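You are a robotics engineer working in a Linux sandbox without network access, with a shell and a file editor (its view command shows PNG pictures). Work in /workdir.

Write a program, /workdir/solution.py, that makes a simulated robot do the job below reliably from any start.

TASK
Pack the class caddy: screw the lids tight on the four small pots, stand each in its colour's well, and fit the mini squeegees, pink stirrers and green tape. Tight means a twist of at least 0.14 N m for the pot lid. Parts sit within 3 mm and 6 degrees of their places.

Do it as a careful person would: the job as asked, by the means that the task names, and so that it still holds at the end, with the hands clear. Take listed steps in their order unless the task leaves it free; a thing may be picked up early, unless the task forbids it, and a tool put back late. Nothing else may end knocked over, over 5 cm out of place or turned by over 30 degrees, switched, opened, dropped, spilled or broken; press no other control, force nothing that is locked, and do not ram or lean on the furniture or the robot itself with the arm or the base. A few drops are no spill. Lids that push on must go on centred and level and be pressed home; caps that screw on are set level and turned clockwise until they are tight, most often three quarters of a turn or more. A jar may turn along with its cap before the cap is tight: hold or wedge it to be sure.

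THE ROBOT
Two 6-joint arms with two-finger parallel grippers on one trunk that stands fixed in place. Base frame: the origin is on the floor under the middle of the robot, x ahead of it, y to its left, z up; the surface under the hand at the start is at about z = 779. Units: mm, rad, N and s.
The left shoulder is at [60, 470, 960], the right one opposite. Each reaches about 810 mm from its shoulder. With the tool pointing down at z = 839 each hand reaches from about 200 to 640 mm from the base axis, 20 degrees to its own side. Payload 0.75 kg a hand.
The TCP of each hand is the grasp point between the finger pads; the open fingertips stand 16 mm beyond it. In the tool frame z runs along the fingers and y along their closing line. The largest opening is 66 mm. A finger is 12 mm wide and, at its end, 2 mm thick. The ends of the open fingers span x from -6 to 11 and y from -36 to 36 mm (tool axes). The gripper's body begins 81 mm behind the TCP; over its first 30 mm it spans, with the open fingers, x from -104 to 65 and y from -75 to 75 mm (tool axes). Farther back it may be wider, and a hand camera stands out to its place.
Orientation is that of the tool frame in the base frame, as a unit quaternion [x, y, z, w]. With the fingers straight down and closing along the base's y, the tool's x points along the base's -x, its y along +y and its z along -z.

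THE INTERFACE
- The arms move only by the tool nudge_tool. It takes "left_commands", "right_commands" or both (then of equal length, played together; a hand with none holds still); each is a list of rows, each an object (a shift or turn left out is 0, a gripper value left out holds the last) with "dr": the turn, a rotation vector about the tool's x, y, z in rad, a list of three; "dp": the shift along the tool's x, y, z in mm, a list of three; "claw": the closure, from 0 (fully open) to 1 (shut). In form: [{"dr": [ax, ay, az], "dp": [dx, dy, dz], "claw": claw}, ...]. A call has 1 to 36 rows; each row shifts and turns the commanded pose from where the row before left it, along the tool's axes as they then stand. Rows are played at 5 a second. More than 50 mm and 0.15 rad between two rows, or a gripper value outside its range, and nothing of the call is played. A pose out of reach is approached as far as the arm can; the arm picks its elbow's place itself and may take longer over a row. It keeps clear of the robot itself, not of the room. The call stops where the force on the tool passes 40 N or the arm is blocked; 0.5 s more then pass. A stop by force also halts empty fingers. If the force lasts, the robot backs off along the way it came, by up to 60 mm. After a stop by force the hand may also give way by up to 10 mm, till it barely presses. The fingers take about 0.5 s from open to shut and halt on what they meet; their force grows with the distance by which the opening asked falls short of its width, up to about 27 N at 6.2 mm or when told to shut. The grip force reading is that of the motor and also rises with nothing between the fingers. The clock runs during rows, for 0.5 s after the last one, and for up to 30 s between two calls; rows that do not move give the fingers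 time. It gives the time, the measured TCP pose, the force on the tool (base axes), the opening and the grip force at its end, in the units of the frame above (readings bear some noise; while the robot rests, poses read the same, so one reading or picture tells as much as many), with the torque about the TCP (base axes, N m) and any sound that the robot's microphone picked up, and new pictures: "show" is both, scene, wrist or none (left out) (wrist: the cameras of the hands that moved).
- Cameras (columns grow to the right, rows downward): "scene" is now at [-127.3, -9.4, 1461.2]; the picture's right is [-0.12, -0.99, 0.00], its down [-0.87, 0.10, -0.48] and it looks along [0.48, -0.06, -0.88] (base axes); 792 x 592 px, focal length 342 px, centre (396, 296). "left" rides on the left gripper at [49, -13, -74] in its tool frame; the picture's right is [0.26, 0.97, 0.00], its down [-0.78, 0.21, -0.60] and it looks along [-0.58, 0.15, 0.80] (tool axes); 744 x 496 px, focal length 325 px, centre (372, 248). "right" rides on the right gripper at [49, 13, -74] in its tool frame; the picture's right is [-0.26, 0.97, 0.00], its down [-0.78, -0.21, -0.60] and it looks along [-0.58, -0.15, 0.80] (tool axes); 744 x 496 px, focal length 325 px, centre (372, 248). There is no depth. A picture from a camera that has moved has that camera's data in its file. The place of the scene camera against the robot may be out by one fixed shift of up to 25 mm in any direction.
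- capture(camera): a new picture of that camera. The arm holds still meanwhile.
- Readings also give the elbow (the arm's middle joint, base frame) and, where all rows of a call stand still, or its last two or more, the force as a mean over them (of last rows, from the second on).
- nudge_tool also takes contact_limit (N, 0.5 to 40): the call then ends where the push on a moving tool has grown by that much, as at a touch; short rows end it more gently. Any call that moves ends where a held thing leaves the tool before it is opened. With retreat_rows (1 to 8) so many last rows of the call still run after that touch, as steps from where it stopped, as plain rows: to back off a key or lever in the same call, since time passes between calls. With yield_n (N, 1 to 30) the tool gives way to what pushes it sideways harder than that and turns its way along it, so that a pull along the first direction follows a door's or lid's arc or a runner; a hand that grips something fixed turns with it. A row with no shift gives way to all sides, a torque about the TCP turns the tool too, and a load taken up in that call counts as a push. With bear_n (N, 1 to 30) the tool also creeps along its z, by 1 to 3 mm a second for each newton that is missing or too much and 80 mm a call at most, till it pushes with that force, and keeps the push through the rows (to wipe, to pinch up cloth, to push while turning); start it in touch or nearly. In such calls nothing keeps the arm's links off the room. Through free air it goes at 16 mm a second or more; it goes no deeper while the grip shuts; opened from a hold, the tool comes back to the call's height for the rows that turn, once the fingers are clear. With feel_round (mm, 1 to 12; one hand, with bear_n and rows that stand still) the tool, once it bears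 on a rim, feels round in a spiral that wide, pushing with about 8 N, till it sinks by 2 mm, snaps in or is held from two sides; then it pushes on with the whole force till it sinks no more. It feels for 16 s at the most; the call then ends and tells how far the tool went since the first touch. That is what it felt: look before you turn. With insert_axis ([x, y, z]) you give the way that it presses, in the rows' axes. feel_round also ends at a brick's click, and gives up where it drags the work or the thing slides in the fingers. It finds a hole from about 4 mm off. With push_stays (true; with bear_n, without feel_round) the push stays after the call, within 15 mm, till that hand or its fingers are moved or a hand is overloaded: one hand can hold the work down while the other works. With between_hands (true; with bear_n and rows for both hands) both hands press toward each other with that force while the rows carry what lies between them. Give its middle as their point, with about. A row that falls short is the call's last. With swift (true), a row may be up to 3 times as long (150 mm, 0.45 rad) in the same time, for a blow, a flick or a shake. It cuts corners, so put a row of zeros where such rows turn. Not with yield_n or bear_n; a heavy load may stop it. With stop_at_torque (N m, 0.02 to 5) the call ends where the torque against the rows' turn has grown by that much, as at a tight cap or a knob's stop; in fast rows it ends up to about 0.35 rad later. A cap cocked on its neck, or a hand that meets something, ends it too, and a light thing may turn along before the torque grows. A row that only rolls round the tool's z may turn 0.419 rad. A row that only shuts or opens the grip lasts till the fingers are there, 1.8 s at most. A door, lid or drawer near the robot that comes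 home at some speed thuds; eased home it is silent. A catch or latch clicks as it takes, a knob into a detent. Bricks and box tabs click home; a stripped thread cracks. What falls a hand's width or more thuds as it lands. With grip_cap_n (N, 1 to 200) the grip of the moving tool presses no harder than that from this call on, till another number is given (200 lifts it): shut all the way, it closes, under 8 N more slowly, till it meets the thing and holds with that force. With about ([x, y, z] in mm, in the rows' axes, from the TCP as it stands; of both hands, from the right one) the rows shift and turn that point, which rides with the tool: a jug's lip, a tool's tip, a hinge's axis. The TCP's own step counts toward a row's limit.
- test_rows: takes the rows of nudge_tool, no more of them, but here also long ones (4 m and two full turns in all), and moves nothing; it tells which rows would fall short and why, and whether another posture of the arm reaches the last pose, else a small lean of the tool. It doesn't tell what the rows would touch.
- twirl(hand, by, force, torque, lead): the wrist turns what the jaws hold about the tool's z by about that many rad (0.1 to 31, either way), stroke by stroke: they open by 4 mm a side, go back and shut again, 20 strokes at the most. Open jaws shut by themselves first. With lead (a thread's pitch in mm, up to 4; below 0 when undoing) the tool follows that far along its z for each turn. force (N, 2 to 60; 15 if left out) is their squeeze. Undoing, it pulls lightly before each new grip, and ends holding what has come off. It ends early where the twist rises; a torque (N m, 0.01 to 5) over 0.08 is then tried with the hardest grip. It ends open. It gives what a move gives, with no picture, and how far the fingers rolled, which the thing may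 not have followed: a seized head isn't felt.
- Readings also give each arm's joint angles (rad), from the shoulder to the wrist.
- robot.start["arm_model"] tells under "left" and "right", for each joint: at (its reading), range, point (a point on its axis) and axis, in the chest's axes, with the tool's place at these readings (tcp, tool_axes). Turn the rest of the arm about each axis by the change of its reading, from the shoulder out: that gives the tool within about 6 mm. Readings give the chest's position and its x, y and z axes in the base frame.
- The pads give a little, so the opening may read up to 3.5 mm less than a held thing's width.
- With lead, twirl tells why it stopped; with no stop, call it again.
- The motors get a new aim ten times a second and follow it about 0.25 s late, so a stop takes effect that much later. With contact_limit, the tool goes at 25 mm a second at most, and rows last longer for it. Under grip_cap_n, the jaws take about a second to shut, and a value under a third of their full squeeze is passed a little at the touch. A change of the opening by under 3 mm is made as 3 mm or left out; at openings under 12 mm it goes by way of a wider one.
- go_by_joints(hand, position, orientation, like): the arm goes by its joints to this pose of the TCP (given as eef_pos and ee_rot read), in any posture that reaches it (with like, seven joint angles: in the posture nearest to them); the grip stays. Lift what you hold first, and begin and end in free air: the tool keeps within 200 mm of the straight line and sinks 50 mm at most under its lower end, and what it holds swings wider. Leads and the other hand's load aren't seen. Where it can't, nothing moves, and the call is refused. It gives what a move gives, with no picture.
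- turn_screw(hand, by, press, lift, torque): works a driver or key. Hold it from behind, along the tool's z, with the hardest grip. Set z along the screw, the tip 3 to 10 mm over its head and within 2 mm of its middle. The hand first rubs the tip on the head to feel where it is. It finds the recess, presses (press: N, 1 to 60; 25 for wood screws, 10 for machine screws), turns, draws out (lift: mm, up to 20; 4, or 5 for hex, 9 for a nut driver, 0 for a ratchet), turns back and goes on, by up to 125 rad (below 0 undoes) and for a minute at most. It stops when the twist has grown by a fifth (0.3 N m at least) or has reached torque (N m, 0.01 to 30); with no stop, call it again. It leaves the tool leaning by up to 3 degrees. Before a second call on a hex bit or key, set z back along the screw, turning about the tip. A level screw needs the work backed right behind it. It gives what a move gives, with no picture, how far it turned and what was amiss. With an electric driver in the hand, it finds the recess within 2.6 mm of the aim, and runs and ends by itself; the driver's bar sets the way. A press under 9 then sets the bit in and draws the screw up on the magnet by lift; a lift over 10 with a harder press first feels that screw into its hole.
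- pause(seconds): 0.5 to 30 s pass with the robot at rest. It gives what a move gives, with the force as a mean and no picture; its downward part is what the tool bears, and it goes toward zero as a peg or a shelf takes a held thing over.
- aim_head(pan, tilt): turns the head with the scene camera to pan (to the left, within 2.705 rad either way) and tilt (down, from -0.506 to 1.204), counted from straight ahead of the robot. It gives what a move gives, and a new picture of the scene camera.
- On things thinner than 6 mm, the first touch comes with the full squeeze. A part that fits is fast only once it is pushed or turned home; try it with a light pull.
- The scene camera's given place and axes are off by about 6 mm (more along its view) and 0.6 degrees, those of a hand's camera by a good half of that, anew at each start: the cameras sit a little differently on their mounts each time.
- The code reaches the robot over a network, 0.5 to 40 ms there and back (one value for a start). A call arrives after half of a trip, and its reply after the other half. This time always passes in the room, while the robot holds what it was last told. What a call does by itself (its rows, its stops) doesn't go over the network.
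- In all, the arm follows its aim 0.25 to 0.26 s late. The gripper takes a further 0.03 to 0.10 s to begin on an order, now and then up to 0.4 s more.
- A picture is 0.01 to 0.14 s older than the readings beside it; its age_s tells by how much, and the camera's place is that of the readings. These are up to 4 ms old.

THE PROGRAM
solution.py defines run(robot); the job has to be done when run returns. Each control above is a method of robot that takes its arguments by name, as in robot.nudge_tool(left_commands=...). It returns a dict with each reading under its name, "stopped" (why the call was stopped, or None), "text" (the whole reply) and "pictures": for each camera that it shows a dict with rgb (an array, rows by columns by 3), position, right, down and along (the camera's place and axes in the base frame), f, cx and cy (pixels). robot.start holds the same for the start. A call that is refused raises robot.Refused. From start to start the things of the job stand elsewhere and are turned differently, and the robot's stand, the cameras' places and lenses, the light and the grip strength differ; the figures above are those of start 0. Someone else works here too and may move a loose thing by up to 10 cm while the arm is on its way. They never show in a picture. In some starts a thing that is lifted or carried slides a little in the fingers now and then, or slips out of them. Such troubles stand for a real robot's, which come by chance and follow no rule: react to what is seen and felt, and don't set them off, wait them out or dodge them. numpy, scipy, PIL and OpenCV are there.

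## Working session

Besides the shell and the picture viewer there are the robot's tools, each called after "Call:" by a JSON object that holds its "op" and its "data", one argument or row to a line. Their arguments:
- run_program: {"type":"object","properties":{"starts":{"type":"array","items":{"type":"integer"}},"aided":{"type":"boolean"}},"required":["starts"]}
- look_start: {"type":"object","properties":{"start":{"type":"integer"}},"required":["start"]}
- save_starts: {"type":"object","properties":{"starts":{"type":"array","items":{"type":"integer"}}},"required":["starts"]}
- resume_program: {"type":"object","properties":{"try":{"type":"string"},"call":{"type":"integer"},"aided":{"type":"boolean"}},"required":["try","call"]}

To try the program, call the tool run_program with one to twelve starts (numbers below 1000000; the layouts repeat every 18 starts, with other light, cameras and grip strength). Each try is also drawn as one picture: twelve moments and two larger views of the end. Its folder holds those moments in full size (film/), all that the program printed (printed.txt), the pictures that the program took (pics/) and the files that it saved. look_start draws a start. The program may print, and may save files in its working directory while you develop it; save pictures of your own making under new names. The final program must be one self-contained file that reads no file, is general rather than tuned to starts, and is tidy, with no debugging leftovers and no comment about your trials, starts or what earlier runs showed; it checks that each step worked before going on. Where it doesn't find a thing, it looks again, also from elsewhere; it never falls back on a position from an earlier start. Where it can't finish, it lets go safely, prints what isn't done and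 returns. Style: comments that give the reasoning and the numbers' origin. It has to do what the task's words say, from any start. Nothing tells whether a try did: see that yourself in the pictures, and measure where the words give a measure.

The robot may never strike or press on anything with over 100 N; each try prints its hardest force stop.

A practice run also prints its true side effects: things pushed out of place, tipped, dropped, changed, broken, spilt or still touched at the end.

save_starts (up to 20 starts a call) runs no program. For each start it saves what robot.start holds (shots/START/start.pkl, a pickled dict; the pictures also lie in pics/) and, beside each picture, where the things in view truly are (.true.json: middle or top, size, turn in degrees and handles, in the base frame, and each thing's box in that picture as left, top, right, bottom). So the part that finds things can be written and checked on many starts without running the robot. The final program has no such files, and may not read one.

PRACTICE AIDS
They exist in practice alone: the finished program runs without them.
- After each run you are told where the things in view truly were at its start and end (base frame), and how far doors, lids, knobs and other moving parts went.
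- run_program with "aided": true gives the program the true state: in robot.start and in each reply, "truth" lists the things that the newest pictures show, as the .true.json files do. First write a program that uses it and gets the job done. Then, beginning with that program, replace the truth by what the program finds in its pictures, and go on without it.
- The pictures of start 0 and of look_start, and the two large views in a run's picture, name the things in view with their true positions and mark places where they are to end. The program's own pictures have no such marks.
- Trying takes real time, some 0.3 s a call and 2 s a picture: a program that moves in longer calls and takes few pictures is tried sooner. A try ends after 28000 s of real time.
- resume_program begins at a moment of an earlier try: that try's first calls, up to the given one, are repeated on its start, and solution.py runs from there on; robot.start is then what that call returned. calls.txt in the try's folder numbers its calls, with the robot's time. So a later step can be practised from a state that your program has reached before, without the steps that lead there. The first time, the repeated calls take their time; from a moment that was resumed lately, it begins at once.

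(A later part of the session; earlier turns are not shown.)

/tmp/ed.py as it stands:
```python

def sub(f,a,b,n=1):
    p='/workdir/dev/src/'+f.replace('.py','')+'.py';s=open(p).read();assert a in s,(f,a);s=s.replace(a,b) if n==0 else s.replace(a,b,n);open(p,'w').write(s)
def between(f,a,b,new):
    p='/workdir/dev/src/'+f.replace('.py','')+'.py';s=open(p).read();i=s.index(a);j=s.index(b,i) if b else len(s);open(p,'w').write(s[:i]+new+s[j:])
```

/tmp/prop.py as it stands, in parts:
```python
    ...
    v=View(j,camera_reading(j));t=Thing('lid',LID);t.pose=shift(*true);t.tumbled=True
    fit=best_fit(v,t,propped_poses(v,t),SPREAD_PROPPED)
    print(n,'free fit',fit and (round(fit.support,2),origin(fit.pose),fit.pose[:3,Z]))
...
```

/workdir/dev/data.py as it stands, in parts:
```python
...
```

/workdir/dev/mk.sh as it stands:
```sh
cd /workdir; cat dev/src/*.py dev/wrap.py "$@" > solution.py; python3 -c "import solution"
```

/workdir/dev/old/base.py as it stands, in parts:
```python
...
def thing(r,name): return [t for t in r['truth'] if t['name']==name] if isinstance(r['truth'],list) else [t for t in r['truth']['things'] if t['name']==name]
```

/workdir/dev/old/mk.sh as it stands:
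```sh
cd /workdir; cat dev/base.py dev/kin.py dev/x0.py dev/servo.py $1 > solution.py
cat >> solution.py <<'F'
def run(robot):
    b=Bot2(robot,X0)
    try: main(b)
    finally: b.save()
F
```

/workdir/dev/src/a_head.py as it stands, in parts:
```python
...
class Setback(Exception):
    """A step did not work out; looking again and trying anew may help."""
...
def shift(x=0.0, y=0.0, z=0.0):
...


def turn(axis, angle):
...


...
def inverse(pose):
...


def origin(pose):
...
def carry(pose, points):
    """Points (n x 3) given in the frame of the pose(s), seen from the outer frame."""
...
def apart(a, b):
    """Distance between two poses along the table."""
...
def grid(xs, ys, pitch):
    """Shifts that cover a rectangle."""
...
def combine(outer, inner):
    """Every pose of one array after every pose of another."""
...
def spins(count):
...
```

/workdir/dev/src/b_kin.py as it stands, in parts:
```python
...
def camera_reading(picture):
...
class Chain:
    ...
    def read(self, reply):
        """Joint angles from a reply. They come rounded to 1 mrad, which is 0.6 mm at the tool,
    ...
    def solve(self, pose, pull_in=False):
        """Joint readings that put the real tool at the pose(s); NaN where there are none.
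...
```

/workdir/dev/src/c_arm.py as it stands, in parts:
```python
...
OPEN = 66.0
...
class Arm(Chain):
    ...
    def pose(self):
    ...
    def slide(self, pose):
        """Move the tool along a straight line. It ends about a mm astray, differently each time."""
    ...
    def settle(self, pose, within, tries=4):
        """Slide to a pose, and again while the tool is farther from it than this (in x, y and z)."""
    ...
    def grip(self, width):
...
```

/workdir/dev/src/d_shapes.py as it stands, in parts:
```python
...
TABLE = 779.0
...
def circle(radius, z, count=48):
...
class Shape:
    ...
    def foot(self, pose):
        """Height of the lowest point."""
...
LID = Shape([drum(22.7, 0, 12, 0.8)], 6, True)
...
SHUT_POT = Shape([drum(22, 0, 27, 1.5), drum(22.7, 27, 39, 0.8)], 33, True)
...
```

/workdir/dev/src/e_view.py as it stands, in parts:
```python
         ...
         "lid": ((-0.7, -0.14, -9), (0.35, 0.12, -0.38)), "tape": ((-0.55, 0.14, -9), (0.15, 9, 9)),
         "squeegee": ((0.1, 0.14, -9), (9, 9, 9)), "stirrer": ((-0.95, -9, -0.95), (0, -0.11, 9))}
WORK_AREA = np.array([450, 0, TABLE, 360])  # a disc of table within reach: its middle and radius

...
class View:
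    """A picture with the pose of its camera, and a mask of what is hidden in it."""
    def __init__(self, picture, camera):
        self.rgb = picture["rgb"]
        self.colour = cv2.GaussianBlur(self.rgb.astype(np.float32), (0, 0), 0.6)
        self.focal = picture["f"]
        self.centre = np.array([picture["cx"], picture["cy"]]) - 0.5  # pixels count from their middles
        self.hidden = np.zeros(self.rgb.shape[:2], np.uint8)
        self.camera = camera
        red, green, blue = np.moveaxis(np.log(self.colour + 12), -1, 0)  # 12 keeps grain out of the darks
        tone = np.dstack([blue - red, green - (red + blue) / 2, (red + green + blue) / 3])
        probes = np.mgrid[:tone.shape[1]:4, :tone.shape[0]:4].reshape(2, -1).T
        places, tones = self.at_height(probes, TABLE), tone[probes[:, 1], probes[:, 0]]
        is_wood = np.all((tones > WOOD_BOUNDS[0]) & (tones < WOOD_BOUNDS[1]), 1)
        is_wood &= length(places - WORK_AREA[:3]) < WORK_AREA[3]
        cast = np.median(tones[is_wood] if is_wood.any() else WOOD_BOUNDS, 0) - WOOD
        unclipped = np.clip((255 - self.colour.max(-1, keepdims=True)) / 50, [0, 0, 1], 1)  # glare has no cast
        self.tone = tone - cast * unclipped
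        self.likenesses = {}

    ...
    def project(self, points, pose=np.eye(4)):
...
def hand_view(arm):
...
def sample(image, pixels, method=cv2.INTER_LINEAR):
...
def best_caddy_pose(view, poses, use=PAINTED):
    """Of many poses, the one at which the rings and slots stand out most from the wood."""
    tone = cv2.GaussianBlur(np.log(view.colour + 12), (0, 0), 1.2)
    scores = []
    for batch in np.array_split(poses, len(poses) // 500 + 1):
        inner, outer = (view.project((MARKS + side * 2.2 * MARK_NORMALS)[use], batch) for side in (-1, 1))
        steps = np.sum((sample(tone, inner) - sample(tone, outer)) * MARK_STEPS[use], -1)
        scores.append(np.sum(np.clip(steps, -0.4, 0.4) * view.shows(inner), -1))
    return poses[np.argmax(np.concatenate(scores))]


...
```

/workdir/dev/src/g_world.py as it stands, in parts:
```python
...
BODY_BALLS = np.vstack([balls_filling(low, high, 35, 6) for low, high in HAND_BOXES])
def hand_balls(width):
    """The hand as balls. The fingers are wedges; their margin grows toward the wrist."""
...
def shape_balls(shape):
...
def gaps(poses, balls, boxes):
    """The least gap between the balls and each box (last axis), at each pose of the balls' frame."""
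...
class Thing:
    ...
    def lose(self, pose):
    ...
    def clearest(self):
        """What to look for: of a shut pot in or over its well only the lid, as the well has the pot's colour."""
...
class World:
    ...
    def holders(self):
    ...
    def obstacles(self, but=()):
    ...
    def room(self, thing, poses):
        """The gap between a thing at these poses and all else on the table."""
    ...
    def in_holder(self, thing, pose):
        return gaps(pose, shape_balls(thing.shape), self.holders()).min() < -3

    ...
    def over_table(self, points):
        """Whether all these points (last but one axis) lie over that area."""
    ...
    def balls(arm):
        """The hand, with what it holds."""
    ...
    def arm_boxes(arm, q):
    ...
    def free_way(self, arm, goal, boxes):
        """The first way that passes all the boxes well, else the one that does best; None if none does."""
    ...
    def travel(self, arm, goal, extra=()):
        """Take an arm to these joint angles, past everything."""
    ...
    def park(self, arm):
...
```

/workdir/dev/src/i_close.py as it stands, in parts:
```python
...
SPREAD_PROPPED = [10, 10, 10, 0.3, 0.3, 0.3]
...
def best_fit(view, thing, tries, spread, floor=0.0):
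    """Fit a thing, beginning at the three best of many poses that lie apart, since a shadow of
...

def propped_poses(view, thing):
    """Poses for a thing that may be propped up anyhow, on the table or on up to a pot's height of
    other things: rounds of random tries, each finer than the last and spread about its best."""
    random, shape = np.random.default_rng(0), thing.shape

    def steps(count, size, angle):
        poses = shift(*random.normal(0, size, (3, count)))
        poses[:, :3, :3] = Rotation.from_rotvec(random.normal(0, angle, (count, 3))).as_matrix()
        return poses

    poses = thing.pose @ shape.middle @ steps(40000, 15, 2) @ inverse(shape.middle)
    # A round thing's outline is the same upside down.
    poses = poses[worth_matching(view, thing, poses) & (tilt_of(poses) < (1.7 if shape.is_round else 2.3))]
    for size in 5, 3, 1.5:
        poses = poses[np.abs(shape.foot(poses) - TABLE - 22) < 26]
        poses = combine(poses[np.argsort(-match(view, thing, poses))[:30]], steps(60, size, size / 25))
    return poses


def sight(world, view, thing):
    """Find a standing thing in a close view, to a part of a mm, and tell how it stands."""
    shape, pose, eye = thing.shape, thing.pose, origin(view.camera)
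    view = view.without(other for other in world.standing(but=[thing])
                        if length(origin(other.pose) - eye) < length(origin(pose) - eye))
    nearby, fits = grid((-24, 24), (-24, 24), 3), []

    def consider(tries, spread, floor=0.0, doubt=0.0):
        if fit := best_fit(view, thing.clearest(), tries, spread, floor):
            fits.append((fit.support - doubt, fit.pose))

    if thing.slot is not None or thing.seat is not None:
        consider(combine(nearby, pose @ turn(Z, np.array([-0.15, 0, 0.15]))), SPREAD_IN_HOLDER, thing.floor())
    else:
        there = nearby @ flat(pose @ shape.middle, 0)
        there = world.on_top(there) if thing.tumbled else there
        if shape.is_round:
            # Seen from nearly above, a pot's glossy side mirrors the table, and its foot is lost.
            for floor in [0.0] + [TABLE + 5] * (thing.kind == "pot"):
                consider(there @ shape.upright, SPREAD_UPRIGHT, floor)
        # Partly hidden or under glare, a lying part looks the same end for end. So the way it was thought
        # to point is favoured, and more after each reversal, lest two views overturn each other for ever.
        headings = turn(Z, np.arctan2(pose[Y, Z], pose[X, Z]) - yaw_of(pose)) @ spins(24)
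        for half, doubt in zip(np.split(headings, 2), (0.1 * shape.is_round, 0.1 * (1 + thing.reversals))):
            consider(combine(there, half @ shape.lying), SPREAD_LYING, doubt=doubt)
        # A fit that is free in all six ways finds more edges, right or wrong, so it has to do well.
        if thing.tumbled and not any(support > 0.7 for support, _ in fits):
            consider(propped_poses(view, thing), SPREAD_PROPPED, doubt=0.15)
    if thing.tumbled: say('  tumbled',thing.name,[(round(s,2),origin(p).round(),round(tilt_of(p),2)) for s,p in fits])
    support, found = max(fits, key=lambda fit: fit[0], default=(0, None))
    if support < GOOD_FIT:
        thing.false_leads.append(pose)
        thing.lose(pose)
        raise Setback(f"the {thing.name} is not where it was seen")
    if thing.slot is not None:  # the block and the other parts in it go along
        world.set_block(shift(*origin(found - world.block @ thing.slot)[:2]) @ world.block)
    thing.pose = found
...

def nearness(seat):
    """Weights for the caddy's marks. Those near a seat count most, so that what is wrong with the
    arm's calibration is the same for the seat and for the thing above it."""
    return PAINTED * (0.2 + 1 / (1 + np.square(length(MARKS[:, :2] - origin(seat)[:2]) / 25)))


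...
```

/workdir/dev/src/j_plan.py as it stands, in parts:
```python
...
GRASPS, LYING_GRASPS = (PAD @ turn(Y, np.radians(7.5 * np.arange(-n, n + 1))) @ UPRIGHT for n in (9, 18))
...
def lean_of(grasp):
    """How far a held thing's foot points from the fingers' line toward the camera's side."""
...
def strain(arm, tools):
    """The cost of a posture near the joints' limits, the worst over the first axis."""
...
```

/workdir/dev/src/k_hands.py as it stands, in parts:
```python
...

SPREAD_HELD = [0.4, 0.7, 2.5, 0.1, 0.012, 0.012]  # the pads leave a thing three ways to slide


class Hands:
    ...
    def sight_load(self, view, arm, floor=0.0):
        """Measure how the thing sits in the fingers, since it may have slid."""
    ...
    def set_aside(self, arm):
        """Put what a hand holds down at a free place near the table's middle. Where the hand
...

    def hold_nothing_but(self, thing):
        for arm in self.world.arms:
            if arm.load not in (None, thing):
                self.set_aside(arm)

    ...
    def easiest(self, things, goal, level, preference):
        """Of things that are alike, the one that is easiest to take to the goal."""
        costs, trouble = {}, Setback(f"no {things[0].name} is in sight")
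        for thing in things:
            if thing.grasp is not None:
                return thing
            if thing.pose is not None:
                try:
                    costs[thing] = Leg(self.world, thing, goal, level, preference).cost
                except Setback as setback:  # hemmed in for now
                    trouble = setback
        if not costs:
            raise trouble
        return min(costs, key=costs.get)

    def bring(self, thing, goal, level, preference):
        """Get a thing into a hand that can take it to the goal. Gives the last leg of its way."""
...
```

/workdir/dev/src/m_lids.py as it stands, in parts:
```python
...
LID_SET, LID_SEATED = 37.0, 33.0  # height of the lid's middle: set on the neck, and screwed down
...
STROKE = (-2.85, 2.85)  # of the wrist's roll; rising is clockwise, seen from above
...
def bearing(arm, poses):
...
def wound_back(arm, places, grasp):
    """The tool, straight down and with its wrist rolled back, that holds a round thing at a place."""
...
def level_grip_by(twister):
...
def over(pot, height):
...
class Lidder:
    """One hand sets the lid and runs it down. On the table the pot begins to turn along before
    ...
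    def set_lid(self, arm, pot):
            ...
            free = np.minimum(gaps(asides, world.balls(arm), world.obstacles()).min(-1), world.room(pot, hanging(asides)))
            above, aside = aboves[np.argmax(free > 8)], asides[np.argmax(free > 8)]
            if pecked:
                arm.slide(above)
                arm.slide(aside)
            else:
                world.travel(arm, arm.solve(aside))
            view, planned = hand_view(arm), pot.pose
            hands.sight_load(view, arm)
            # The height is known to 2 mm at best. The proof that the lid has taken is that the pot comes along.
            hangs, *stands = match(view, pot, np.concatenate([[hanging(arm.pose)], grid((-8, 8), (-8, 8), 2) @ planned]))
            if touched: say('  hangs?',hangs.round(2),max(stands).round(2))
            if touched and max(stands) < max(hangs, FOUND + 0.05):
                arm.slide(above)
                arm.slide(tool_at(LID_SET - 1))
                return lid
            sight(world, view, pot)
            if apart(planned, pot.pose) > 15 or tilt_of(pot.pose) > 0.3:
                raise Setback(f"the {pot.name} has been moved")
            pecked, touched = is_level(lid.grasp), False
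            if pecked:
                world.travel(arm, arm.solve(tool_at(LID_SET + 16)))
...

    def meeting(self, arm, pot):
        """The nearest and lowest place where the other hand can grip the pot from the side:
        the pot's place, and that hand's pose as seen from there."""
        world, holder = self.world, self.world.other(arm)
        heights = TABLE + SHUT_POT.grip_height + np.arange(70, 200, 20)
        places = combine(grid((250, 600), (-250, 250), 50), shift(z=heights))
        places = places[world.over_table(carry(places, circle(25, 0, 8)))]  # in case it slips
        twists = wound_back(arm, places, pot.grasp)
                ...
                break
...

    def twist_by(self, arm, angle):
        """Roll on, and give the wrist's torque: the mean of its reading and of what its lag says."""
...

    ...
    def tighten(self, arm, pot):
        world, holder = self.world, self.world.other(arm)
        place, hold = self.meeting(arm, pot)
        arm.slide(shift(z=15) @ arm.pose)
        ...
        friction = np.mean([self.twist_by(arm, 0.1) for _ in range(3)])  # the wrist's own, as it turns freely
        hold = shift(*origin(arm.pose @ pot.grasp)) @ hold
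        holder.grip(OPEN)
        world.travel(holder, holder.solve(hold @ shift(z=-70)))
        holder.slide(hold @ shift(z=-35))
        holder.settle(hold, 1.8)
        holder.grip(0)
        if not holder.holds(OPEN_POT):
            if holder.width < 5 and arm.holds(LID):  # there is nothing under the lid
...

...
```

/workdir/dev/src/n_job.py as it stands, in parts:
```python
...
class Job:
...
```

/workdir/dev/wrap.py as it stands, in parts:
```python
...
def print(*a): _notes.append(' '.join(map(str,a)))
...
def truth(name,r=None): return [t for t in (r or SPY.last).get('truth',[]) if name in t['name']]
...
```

View /tmp/ov.png

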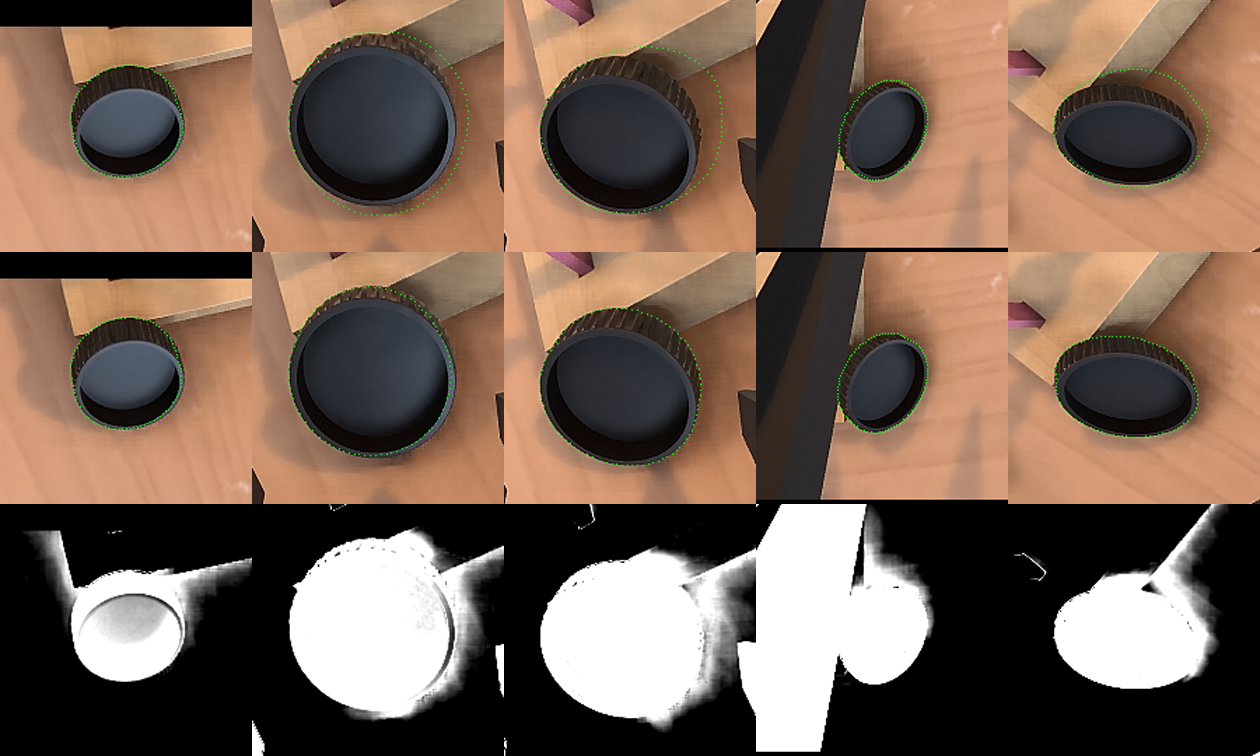

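```bash
cd /workdir; python3 - <<'E'
exec(open('/tmp/ed.py').read())
# --- propped lids
sub('e_view','''"stirrer": ((-0.95, -9, -0.95), (0, -0.11, 9))}''','''"stirrer": ((-0.95, -9, -0.95), (0, -0.11, 9)),
         "black": ((-9, -0.14, -9), (9, 0.12, -0.9))}''')
sub('i_close','''def propped_poses(view, thing):''','''def propped_poses(view, thing, near):''')
sub('i_close','poses = thing.pose @ shape.middle @ steps','poses = near @ shape.middle @ steps')
sub('i_close','''    def consider(tries, spread, floor=0.0, doubt=0.0):
        if fit := best_fit(view, thing.clearest(), tries, spread, floor):''','''    def consider(tries, spread, floor=0.0, doubt=0.0, seen=thing.clearest()):
        if fit := best_fit(view, seen, tries, spread, floor):''')
sub('i_close','''            consider(propped_poses(view, thing), SPREAD_PROPPED, doubt=0.15)
''','''            # The shadow under a propped lid passes for more of the lid, unless only what is black counts.
            for seen in [thing] + [Thing("black", LID)] * (shape is LID):
                consider(propped_poses(view, seen, pose), SPREAD_PROPPED, doubt=0.15, seen=seen)
''')
sub('k_hands','''                except Setback as setback:  # hemmed in for now
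                    trouble = setback
''','''                except Setback as setback:  # hemmed in for now, or misread
                    trouble = setback
                    if thing.tumbled:
                        thing.lose(thing.pose)
''')
# --- hollow side
sub('i_close','''def nearness(seat):''','''def shows_hollow(view, lid):
    """Whether a lid at this pose, seen aslant, is upside down. Its far inner wall then shows, under
    half as bright as its middle, whereas its top is even to within a seventh."""
    away = lid @ turn(Z, np.arctan2(*-origin(inverse(lid) @ view.camera)[[Y, X]]) + np.linspace(-0.6, 0.6, 15))
    pixels = view.project(np.array([[5, 0, 6], [16, 0, 6]]), away)
    middle, wall = np.median(sample(view.colour, pixels).mean(-1) + DARK_FLOOR, 0)
    say('  hollow %.2f'%(wall/middle))
    return wall < 0.65 * middle


def nearness(seat):''')
sub('e_view','''np.log(self.colour + 12), -1, 0)  # 12 keeps grain out of the darks''','''np.log(self.colour + DARK_FLOOR), -1, 0)''')
sub('e_view','''WORK_AREA = ''','''DARK_FLOOR = 12  # added to brightnesses before they are compared, to keep grain out of the darks
WORK_AREA = ''')
sub('f_sight','np.log(view.colour + 12)','np.log(view.colour + DARK_FLOOR)')
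# --- meeting, shared by tightening and turning over
between('m_lids','    def meeting(self, arm, pot):','    def twist_by(','''    def twisting_place(self, arm, pot):
        """A place where the other hand can grip the pot from the side, and that hand's pose as seen from there."""
        places, costs = self.hands.places_aloft(arm, SHUT_POT.grip_height + np.arange(70, 200, 20))
        twists = wound_back(arm, places, pot.grasp)
        costs += strain(arm, twists[None] @ turn(Z, -STROKE[0]))
        # The holder's fingers lie level, its camera below, its pads well under the lid's fingertips.
        headings = turn(Z, bearing(self.world.other(arm), places)[:, None] + np.linspace(-1.2, 1.2, 9))
        holds = shift(z=9 - SHUT_POT.grip_height) @ headings @ turn(Y, np.pi / 2) @ shift(z=-4)
        place, heading = self.hands.meeting(arm, twists, places[:, None] @ holds, costs, sweep=spins(8))
        return places[place], holds[place, heading]

''')
sub('m_lids','place, hold = self.meeting(arm, pot)','place, hold = self.twisting_place(arm, pot)')
sub('m_lids','''        hold = shift(*origin(arm.pose @ pot.grasp)) @ hold
        holder.grip(OPEN)
        world.travel(holder, holder.solve(hold @ shift(z=-70)))
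        holder.slide(hold @ shift(z=-35))
        holder.settle(hold, 1.8)
        holder.grip(0)
''','''        self.hands.reach_in(holder, shift(*origin(arm.pose @ pot.grasp)) @ hold)
''')
sub('m_lids','''        holder.grip(OPEN)
        holder.slide(holder.pose @ shift(z=-70))
        world.park(holder)
''','''        self.hands.withdraw(holder)
''')
sub('m_lids','''            hands.sight_load(view, arm)
            # The height''','''            hands.sight_load(view, arm)
            if shows_hollow(view, arm.pose @ lid.grasp):  # it has fallen on its back
                hands.turn_over(arm)
                pecked = touched = False
                continue
            # The height''')
sub('k_hands','''three ways to slide
''','''three ways to slide
RUN_UP = shift(z=np.array([0, -35, -70]))  # a hand comes in to the other one along its fingers
''')
sub('k_hands','''    def hold_nothing_but(self, thing):''','''    def places_aloft(self, arm, heights):
        """Places in the air for what a hand holds, with their costs. In case it slips, they are over
        the table, and the low ones are best."""
        places = combine(grid((250, 600), (-250, 250), 50), shift(z=TABLE + heights))
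        places = places[self.world.over_table(carry(places, circle(25, 0, 8)))]
        return places, apart(places, arm.pose) / 150 + (origin(places)[:, Z] - TABLE) / 40

    def meeting(self, arm, tools, holds, costs, sweep=np.eye(4)):
        """Of some poses of a hand, and at each of them some poses of the other hand at what it holds,
        the indices of the easiest pair that has room. sweep is how the first hand is to roll there."""
        world, other = self.world, self.world.other(arm)
        ways = holds @ RUN_UP[:, None, None]
        costs = costs[:, None] + strain(other, ways)
        for tool, hold in zip(*np.unravel_index(np.argsort(costs, None), costs.shape)):
            if costs[tool, hold] == np.inf:
                break
            way, boxes = ways[:, tool, hold], world.arm_boxes(arm, arm.solve(tools[tool]))
            if (gaps(way, hand_balls(OPEN), world.obstacles()).min() > 15 and gaps(way, BODY_BALLS, boxes).min() > 15
                    and gaps(tools[tool] @ sweep, world.balls(arm), world.obstacles()).min() > 15
                    and world.free_way(other, other.solve(way[-1]), world.obstacles() + boxes) is not None):
                return tool, hold
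        raise Setback("the hands have no room to meet")

    def reach_in(self, arm, tool):
        """Grip what the other hand holds."""
        arm.grip(OPEN)
        self.world.travel(arm, arm.solve(tool @ RUN_UP[2]))
        arm.slide(tool @ RUN_UP[1])
        arm.settle(tool, 1.8)
        arm.grip(0)

    def withdraw(self, arm):
        arm.grip(OPEN)
        arm.slide(arm.pose @ RUN_UP[2])
        self.world.park(arm)

    def turn_over(self, arm):
        """Hand a lid to the other arm, which takes it from its far side and puts it down. That one's
        fingers close across those of the first, and reach 3 mm deeper than usual, as it goes by no picture."""
        lid, other = arm.load, self.world.other(arm)
        grasps = shift(z=-3) @ GRASPS[np.abs(lean_of(GRASPS)) < 0.55][::2]
        grasps = np.concatenate([grasps, grasps])
        crossings = turn(X, np.pi) @ turn(Z, np.repeat([np.pi / 2, -np.pi / 2], len(grasps) // 2))
        places, costs = self.places_aloft(arm, np.arange(90, 200, 35))
        attitudes = combine(spins(24) @ turn(Y, np.pi / 2), spins(4))  # with the fingers level
        tools = combine(places, attitudes @ shift(*-origin(lid.grasp)))
        costs = np.repeat(costs, len(attitudes)) + strain(arm, tools @ RUN_UP[:, None])
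        tools, costs = tools[costs < np.inf], costs[costs < np.inf]
        tool, hold = self.meeting(arm, tools, tools[:, None] @ lid.grasp @ crossings @ inverse(grasps), costs)
        say('  handover',origin(tools[tool]),arm.solve(tools[tool]),'lean %.2f'%lean_of(grasps[hold]))
        self.world.travel(arm, arm.solve(tools[tool]))
        self.sight_load(hand_view(arm), arm)
        self.reach_in(other, arm.pose @ lid.grasp @ crossings[hold] @ inverse(grasps[hold]))
        if not other.holds(lid.shape):
            raise Setback(f"the {other.side} hand missed the {lid.name}")
        arm.load, other.load, lid.grasp = None, lid, grasps[hold]
        self.withdraw(arm)
        self.sight_load(hand_view(other), other)
        say('  handed',origin(lid.grasp),'lean %.2f'%lean_of(lid.grasp))
        self.set_aside(other)

    def hold_nothing_but(self, thing):''')
E
sed -i 's/propped_poses(v,t)/propped_poses(v,t,t.pose)/' /tmp/prop.py; python3 /tmp/prop.py 2>&1 | sed 's/np.float64//g; s/array//g'
cat > /tmp/hollow2.py <<'E'
exec(open('/workdir/dev/data.py').read())
R=[]
def say(s): R.append(float(s.split()[1]))
D=pickle.load(open('/tmp/hol.pkl','rb'))
for o in D: shows_hollow(View(dict(rgb=o['rgb'],f=o['f'],cx=o['c'][0],cy=o['c'][1]),o['camera']),o['pose'])
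R=np.array(R);inv=np.array([o['tilt']>120 for o in D]);print('inverted',R[inv].min(),R[inv].max(),'upright',R[~inv].min(),R[~inv].max())
E
python3 /tmp/hollow2.py
cat > dev/exp/flip.py <<'E'
# practice: every lid is first laid on its back with the hand-over itself, then the job goes on as usual
_set_lid=Lidder.set_lid
STAGED=set()
def set_lid(self,arm,pot):
    if pot not in STAGED:
        STAGED.add(pot)
        lid=self.hands.easiest(self.world.lids,over(pot,LID_SET),TABLE,level_grip_by(arm))
        leg=self.hands.bring(lid,over(pot,LID_SET),TABLE,level_grip_by(arm))
        say('STAGE');self.hands.turn_over(leg.arm);say('STAGED',[t['tilt'] for t in truth('pot lid')])
    return _set_lid(self,arm,pot)
Lidder.set_lid=set_lid
_steps=Job.open_steps
Job.open_steps=lambda self:[s for s in _steps(self) if s[0].startswith(('shut','bring'))]
E
sh dev/mk.sh dev/exp/flip.py
```

```text
378 free fit ((0.77), ([ 534.24, -234.84,  798.76]), ([-0.05, -0.7 ,  0.72]))
  tumbled lid [((0.41), ([ 530., -242.,  785.]), (0.0)), ((0.62), ([ 531., -242.,  796.]), (0.75)), ((0.7), ([ 532., -240.,  791.]), (0.71))]
    room -2.369137339428775
381 free fit ((0.5), ([ 532.9 , -245.  ,  804.97]), ([ 0.19, -0.07,  0.98]))
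  tumbled lid [((0.49), ([ 528., -233.,  786.]), (0.0)), ((0.49), ([ 528., -235.,  788.]), (0.09)), ((0.58), ([ 528., -235.,  787.]), (0.17))]
    room -9.762680541973694
384 free fit ((0.46), ([ 541.76, -242.42,  810.  ]), ([0.4 , 0.37, 0.84]))
  tumbled lid [((0.35), ([ 527., -245.,  795.]), (0.95)), ((0.48), ([ 523., -236.,  786.]), (0.37))]
    room -7.718512252727038
400 free fit ((0.58), ([ 536.02, -244.46,  804.03]), ([0.67, 0.28, 0.69]))
  tumbled lid [((0.44), ([ 525., -237.,  785.]), (0.0)), ((0.4), ([ 532., -243.,  800.]), (0.81)), ((0.55), ([ 527., -238.,  789.]), (0.24))]
    room -7.056531922860344
412 free fit ((0.54), ([ 552.13, -253.64,  820.91]), ([0.53, 0.38, 0.76]))
  tumbled lid [((0.4), ([ 535., -245.,  804.]), (0.81)), ((0.78), ([ 513., -232.,  774.]), (0.77))]
    room -6.097917540691867
inverted 0.16 0.39 upright 0.88 1.45Traceback (most recent call last):
  File "<stdin>", line 37, in <module>
  File "<string>", line 3, in sub
AssertionError: ('f_sight', 'np.log(view.colour + 12)')
```

```bash
cd /workdir; grep -n "colour + 12" dev/src/*.py; python3 - <<'E'
exec(open('/tmp/ed.py').read())
sub('e_view','np.log(view.colour + 12)','np.log(view.colour + DARK_FLOOR)')
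between('m_lids','    def meeting(self, arm, pot):','    def twist_by(','''    def twisting_place(self, arm, pot):
        """A place where the other hand can grip the pot from the side, and that hand's pose as seen from there."""
        places, costs = self.hands.places_aloft(arm, SHUT_POT.grip_height + np.arange(70, 200, 20))
        twists = wound_back(arm, places, pot.grasp)
        costs += strain(arm, twists[None] @ turn(Z, -STROKE[0]))
        # The holder's fingers lie level, its camera below, its pads well under the lid's fingertips.
        headings = turn(Z, bearing(self.world.other(arm), places)[:, None] + np.linspace(-1.2, 1.2, 9))
        holds = shift(z=9 - SHUT_POT.grip_height) @ headings @ turn(Y, np.pi / 2) @ shift(z=-4)
        place, heading = self.hands.meeting(arm, twists, places[:, None] @ holds, costs, sweep=spins(8))
        return places[place], holds[place, heading]

''')
sub('m_lids','place, hold = self.meeting(arm, pot)','place, hold = self.twisting_place(arm, pot)')
sub('m_lids','''        hold = shift(*origin(arm.pose @ pot.grasp)) @ hold
        holder.grip(OPEN)
        world.travel(holder, holder.solve(hold @ shift(z=-70)))
        holder.slide(hold @ shift(z=-35))
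        holder.settle(hold, 1.8)
        holder.grip(0)
''','''        self.hands.reach_in(holder, shift(*origin(arm.pose @ pot.grasp)) @ hold)
''')
sub('m_lids','''        holder.grip(OPEN)
        holder.slide(holder.pose @ shift(z=-70))
        world.park(holder)
''','''        self.hands.withdraw(holder)
''')
sub('m_lids','''            hands.sight_load(view, arm)
            # The height''','''            hands.sight_load(view, arm)
            if shows_hollow(view, arm.pose @ lid.grasp):  # it has fallen on its back
                hands.turn_over(arm)
                pecked = touched = False
                continue
            # The height''')
sub('k_hands','''three ways to slide
''','''three ways to slide
RUN_UP = shift(z=np.array([0, -35, -70]))  # a hand comes in to the other one along its fingers
''')
sub('k_hands','''    def hold_nothing_but(self, thing):''','''    def places_aloft(self, arm, heights):
        """Places in the air for what a hand holds, with their costs. In case it slips, they are over
        the table, and the low ones are best."""
        places = combine(grid((250, 600), (-250, 250), 50), shift(z=TABLE + heights))
        places = places[self.world.over_table(carry(places, circle(25, 0, 8)))]
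        return places, apart(places, arm.pose) / 150 + (origin(places)[:, Z] - TABLE) / 40

    def meeting(self, arm, tools, holds, costs, sweep=np.eye(4)):
        """Of some poses of a hand, and at each of them some poses of the other hand at what it holds,
        the indices of the easiest pair that has room. sweep is how the first hand is to roll there."""
        world, other = self.world, self.world.other(arm)
        ways = holds @ RUN_UP[:, None, None]
        costs = costs[:, None] + strain(other, ways)
        for tool, hold in zip(*np.unravel_index(np.argsort(costs, None), costs.shape)):
            if costs[tool, hold] == np.inf:
                break
            way, boxes = ways[:, tool, hold], world.arm_boxes(arm, arm.solve(tools[tool]))
            if (gaps(way, hand_balls(OPEN), world.obstacles()).min() > 15 and gaps(way, BODY_BALLS, boxes).min() > 15
                    and gaps(tools[tool] @ sweep, world.balls(arm), world.obstacles()).min() > 15
                    and world.free_way(other, other.solve(way[-1]), world.obstacles() + boxes) is not None):
                return tool, hold
        raise Setback("the hands have no room to meet")

    def reach_in(self, arm, tool):
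        """Grip what the other hand holds."""
        arm.grip(OPEN)
        self.world.travel(arm, arm.solve(tool @ RUN_UP[2]))
        arm.slide(tool @ RUN_UP[1])
        arm.settle(tool, 1.8)
        arm.grip(0)

    def withdraw(self, arm):
        arm.grip(OPEN)
        arm.slide(arm.pose @ RUN_UP[2])
        self.world.park(arm)

    def turn_over(self, arm):
        """Hand a lid to the other arm, which takes it from its far side and puts it down. That one's
        fingers close across those of the first, and reach 3 mm deeper than usual, as it goes by no picture."""
        lid, other = arm.load, self.world.other(arm)
        grasps = shift(z=-3) @ GRASPS[np.abs(lean_of(GRASPS)) < 0.55][::2]
        crossings = turn(X, np.pi) @ turn(Z, np.repeat([np.pi / 2, -np.pi / 2], len(grasps)))
        grasps = np.concatenate([grasps, grasps])
        places, costs = self.places_aloft(arm, np.arange(90, 200, 35))
        attitudes = combine(spins(24) @ turn(Y, np.pi / 2), spins(4))  # with the fingers level
        tools = combine(places, attitudes @ shift(*-origin(lid.grasp)))
        costs = np.repeat(costs, len(attitudes)) + strain(arm, tools @ RUN_UP[:, None])
        tools, costs = tools[costs < np.inf], costs[costs < np.inf]
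        tool, hold = self.meeting(arm, tools, tools[:, None] @ lid.grasp @ crossings @ inverse(grasps), costs)
        say('  handover',origin(tools[tool]),arm.solve(tools[tool]),'lean %.2f'%lean_of(grasps[hold]))
        self.world.travel(arm, arm.solve(tools[tool]))
        self.sight_load(hand_view(arm), arm)
        self.reach_in(other, arm.pose @ lid.grasp @ crossings[hold] @ inverse(grasps[hold]))
        if not other.holds(lid.shape):
            raise Setback(f"the {other.side} hand missed the {lid.name}")
        arm.load, other.load, lid.grasp = None, lid, grasps[hold]
        self.withdraw(arm)
        self.sight_load(hand_view(other), other)
        say('  handed',origin(lid.grasp),'lean %.2f'%lean_of(lid.grasp))
        self.set_aside(other)

    def hold_nothing_but(self, thing):''')
# impossible poses
sub('i_close','def propped_poses(view, thing, near):','def propped_poses(world, view, thing, near):')
sub('i_close','propped_poses(view, seen, pose)','propped_poses(world, view, seen, pose)')
sub('i_close','''        poses = poses[np.abs(shape.foot(poses) - TABLE - 22) < 26]
''','''        poses = poses[np.abs(shape.foot(poses) - TABLE - 22) < 26]
        poses = poses[~world.in_holder(thing, poses)]
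''')
sub('g_world','''        return gaps(pose, shape_balls(thing.shape), self.holders()).min() < -3''','''        return gaps(pose, shape_balls(thing.shape), self.holders()).min(-1) < -3''')
sub('i_close','''            fits.append((fit.support - doubt, fit.pose))''','''            sunk_in = thing.tumbled and not is_held_up and world.in_holder(thing, fit.pose)
            fits.append((fit.support - doubt - 0.2 * sunk_in, fit.pose))''')
sub('i_close','''    nearby, fits = grid((-24, 24), (-24, 24), 3), []
''','''    nearby, fits, is_held_up = grid((-24, 24), (-24, 24), 3), [], thing.slot is not None or thing.seat is not None
''')
sub('i_close','''    if thing.slot is not None or thing.seat is not None:
        consider(combine(nearby''','''    if is_held_up:
        consider(combine(nearby''')
E
cat > /tmp/prop.py <<'E'
exec(open('/workdir/dev/data.py').read())
def say(*a): print(*a)
true=np.array([531,-242,798.]);TP=shift(*true)@turn(Z,np.radians(-10))@turn(X,0.80)
for n in (378,381,384,400,412):
    f=glob.glob('/workdir/runs/055_start333/pics/%s_*.png'%n)[0];j=json.load(open(f[:-4]+'.json'));j['rgb']=cv2.imread(f)[...,::-1].copy()
    v=View(j,camera_reading(j));t=Thing('black',LID)
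    fit=best_fit(v,t,combine(grid((-24,24),(-24,24),2),shift(z=np.arange(-15,16,5.)))@TP,[10,10,3,.03,.03,.03])
    v.camera=shift(*(true-origin(fit.pose)))@v.camera;print(n,true-origin(fit.pose),round(fit.support,2))
    w=World([]);w.caddy=shift(529,34,801)@turn(Z,-np.pi/2);w.block=shift(570,-176,808)@turn(Z,np.radians(-100))
    t=w.lids[0];t.pose=TP;t.tumbled=True
    try: sight(w,v,t);print('    room %.1f'%w.room(t,t.pose),t.pose[:3,Z],'true',TP[:3,Z])
    except Setback as e: print('   ',e)
E
python3 /tmp/prop.py 2>&1 | sed 's/np.float64//g; s/array//g'; sh dev/mk.sh dev/exp/flip.py
```

```text
dev/src/e_view.py:171:    tone = cv2.GaussianBlur(np.log(view.colour + 12), (0, 0), 1.2)
378 [-3.5  -7.39 -2.49] 0.79
  tumbled lid [((0.23), ([ 531., -240.,  785.]), (0.0)), ((0.71), ([ 531., -243.,  801.]), (0.79)), ((0.71), ([ 532., -240.,  790.]), (0.71))]
    room 2.9 [-0.12 -0.7   0.7 ] true [-0.12 -0.71  0.7 ]
381 [ 1.3  -3.63  3.88] 0.67
  tumbled lid [((0.34), ([ 535., -254.,  816.]), (1.02)), ((0.55), ([ 532., -243.,  800.]), (0.9))]
    room 3.6 [ 0.08 -0.78  0.62] true [-0.12 -0.71  0.7 ]
384 [-1.33 -2.59  0.64] 0.89
  tumbled lid [((0.22), ([ 528., -238.,  785.]), (0.0)), ((0.38), ([ 537., -248.,  808.]), (0.92)), ((0.61), ([ 529., -239.,  794.]), (0.68))]
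    room -2.5 [-0.09 -0.62  0.78] true [-0.12 -0.71  0.7 ]
400 [-3.38  2.56 -4.31] 0.7
  tumbled lid [((0.39), ([ 541., -247.,  816.]), (0.62)), ((0.33), ([ 528., -238.,  790.]), (0.65))]
    the lid is not where it was seen
412 [-2.95  1.29  1.68] 0.91
  tumbled lid [((0.4), ([ 547., -251.,  819.]), (0.69)), ((0.77), ([ 531., -242.,  798.]), (0.77))]
    room 0.8 [-0.13 -0.68  0.72] true [-0.12 -0.71  0.7 ]
```

```bash
cd /workdir; ls; ls dev dev/src dev/exp dev/old; wc -l dev/src/*.py solution.py; cat dev/mk.sh dev/final.sh; cat dev/exp/flip.py
```

```text
dev
pics
runs
shots
solution.py
start0
dev:
aims.py
data.py
drops.py
exp
final.py
final.sh
load.py
mk.sh
mont.py
multi.py
old
parts.py
plan_dry.py
plan_world.py
rel.py
rel2.py
rel3.py
rel4.py
sb.sh
see.py
shapefit.py
src
state.py
trace.py
wrap.py
zoom.py

dev/exp:
aim.py
band.py
collect.py
drop.py
flip.py
keep.py
lean.py
limit.py
one.py
pin.py
pivot.py
strip.py

dev/old:
all.py
base.py
cal.py
final_043.py
final_049.py
final_052.py
final_054.py
final_055.py
kin.py
mk.sh
servo.py
src_025
src_033
src_034
src_037
src_039
src_042
src_043
src_044
src_048
src_049
src_052
src_054
src_055
x0.py

dev/src:
a_head.py
b_kin.py
c_arm.py
d_shapes.py
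e_view.py
f_sight.py
g_world.py
h_calib.py
i_close.py
i_survey.py
j_plan.py
k_hands.py
l_pack.py
m_lids.py
n_job.py
   110 dev/src/a_head.py
   102 dev/src/b_kin.py
   114 dev/src/c_arm.py
   105 dev/src/d_shapes.py
   193 dev/src/e_view.py
    82 dev/src/f_sight.py
   298 dev/src/g_world.py
    83 dev/src/h_calib.py
   124 dev/src/i_close.py
   174 dev/src/i_survey.py
   165 dev/src/j_plan.py
   228 dev/src/k_hands.py
   234 dev/src/l_pack.py
   229 dev/src/m_lids.py
    90 dev/src/n_job.py
  2398 solution.py
  4729 total
cd /workdir; cat dev/src/*.py dev/wrap.py "$@" > solution.py; python3 -c "import solution"
cd /workdir
cat dev/src/*.py | grep -vE '^\s*(if [a-z_.]+: )?say\(|^\s*self\.t(=|\+=|\.append)' > solution.py
python3 -c "import solution"
grep -nE 'say\(|self\.t\b|traceback' solution.py
wc -l solution.py
awk 'length>130{print FILENAME": "FNR": "length}' solution.py
# practice: every lid is first laid on its back with the hand-over itself, then the job goes on as usual
_set_lid=Lidder.set_lid
STAGED=set()
def set_lid(self,arm,pot):
    if pot not in STAGED:
        STAGED.add(pot)
        lid=self.hands.easiest(self.world.lids,over(pot,LID_SET),TABLE,level_grip_by(arm))
        leg=self.hands.bring(lid,over(pot,LID_SET),TABLE,level_grip_by(arm))
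        say('STAGE');self.hands.turn_over(leg.arm);say('STAGED',[t['tilt'] for t in truth('pot lid')])
    return _set_lid(self,arm,pot)
Lidder.set_lid=set_lid
_steps=Job.open_steps
Job.open_steps=lambda self:[s for s in _steps(self) if s[0].startswith(('shut','bring'))]
```

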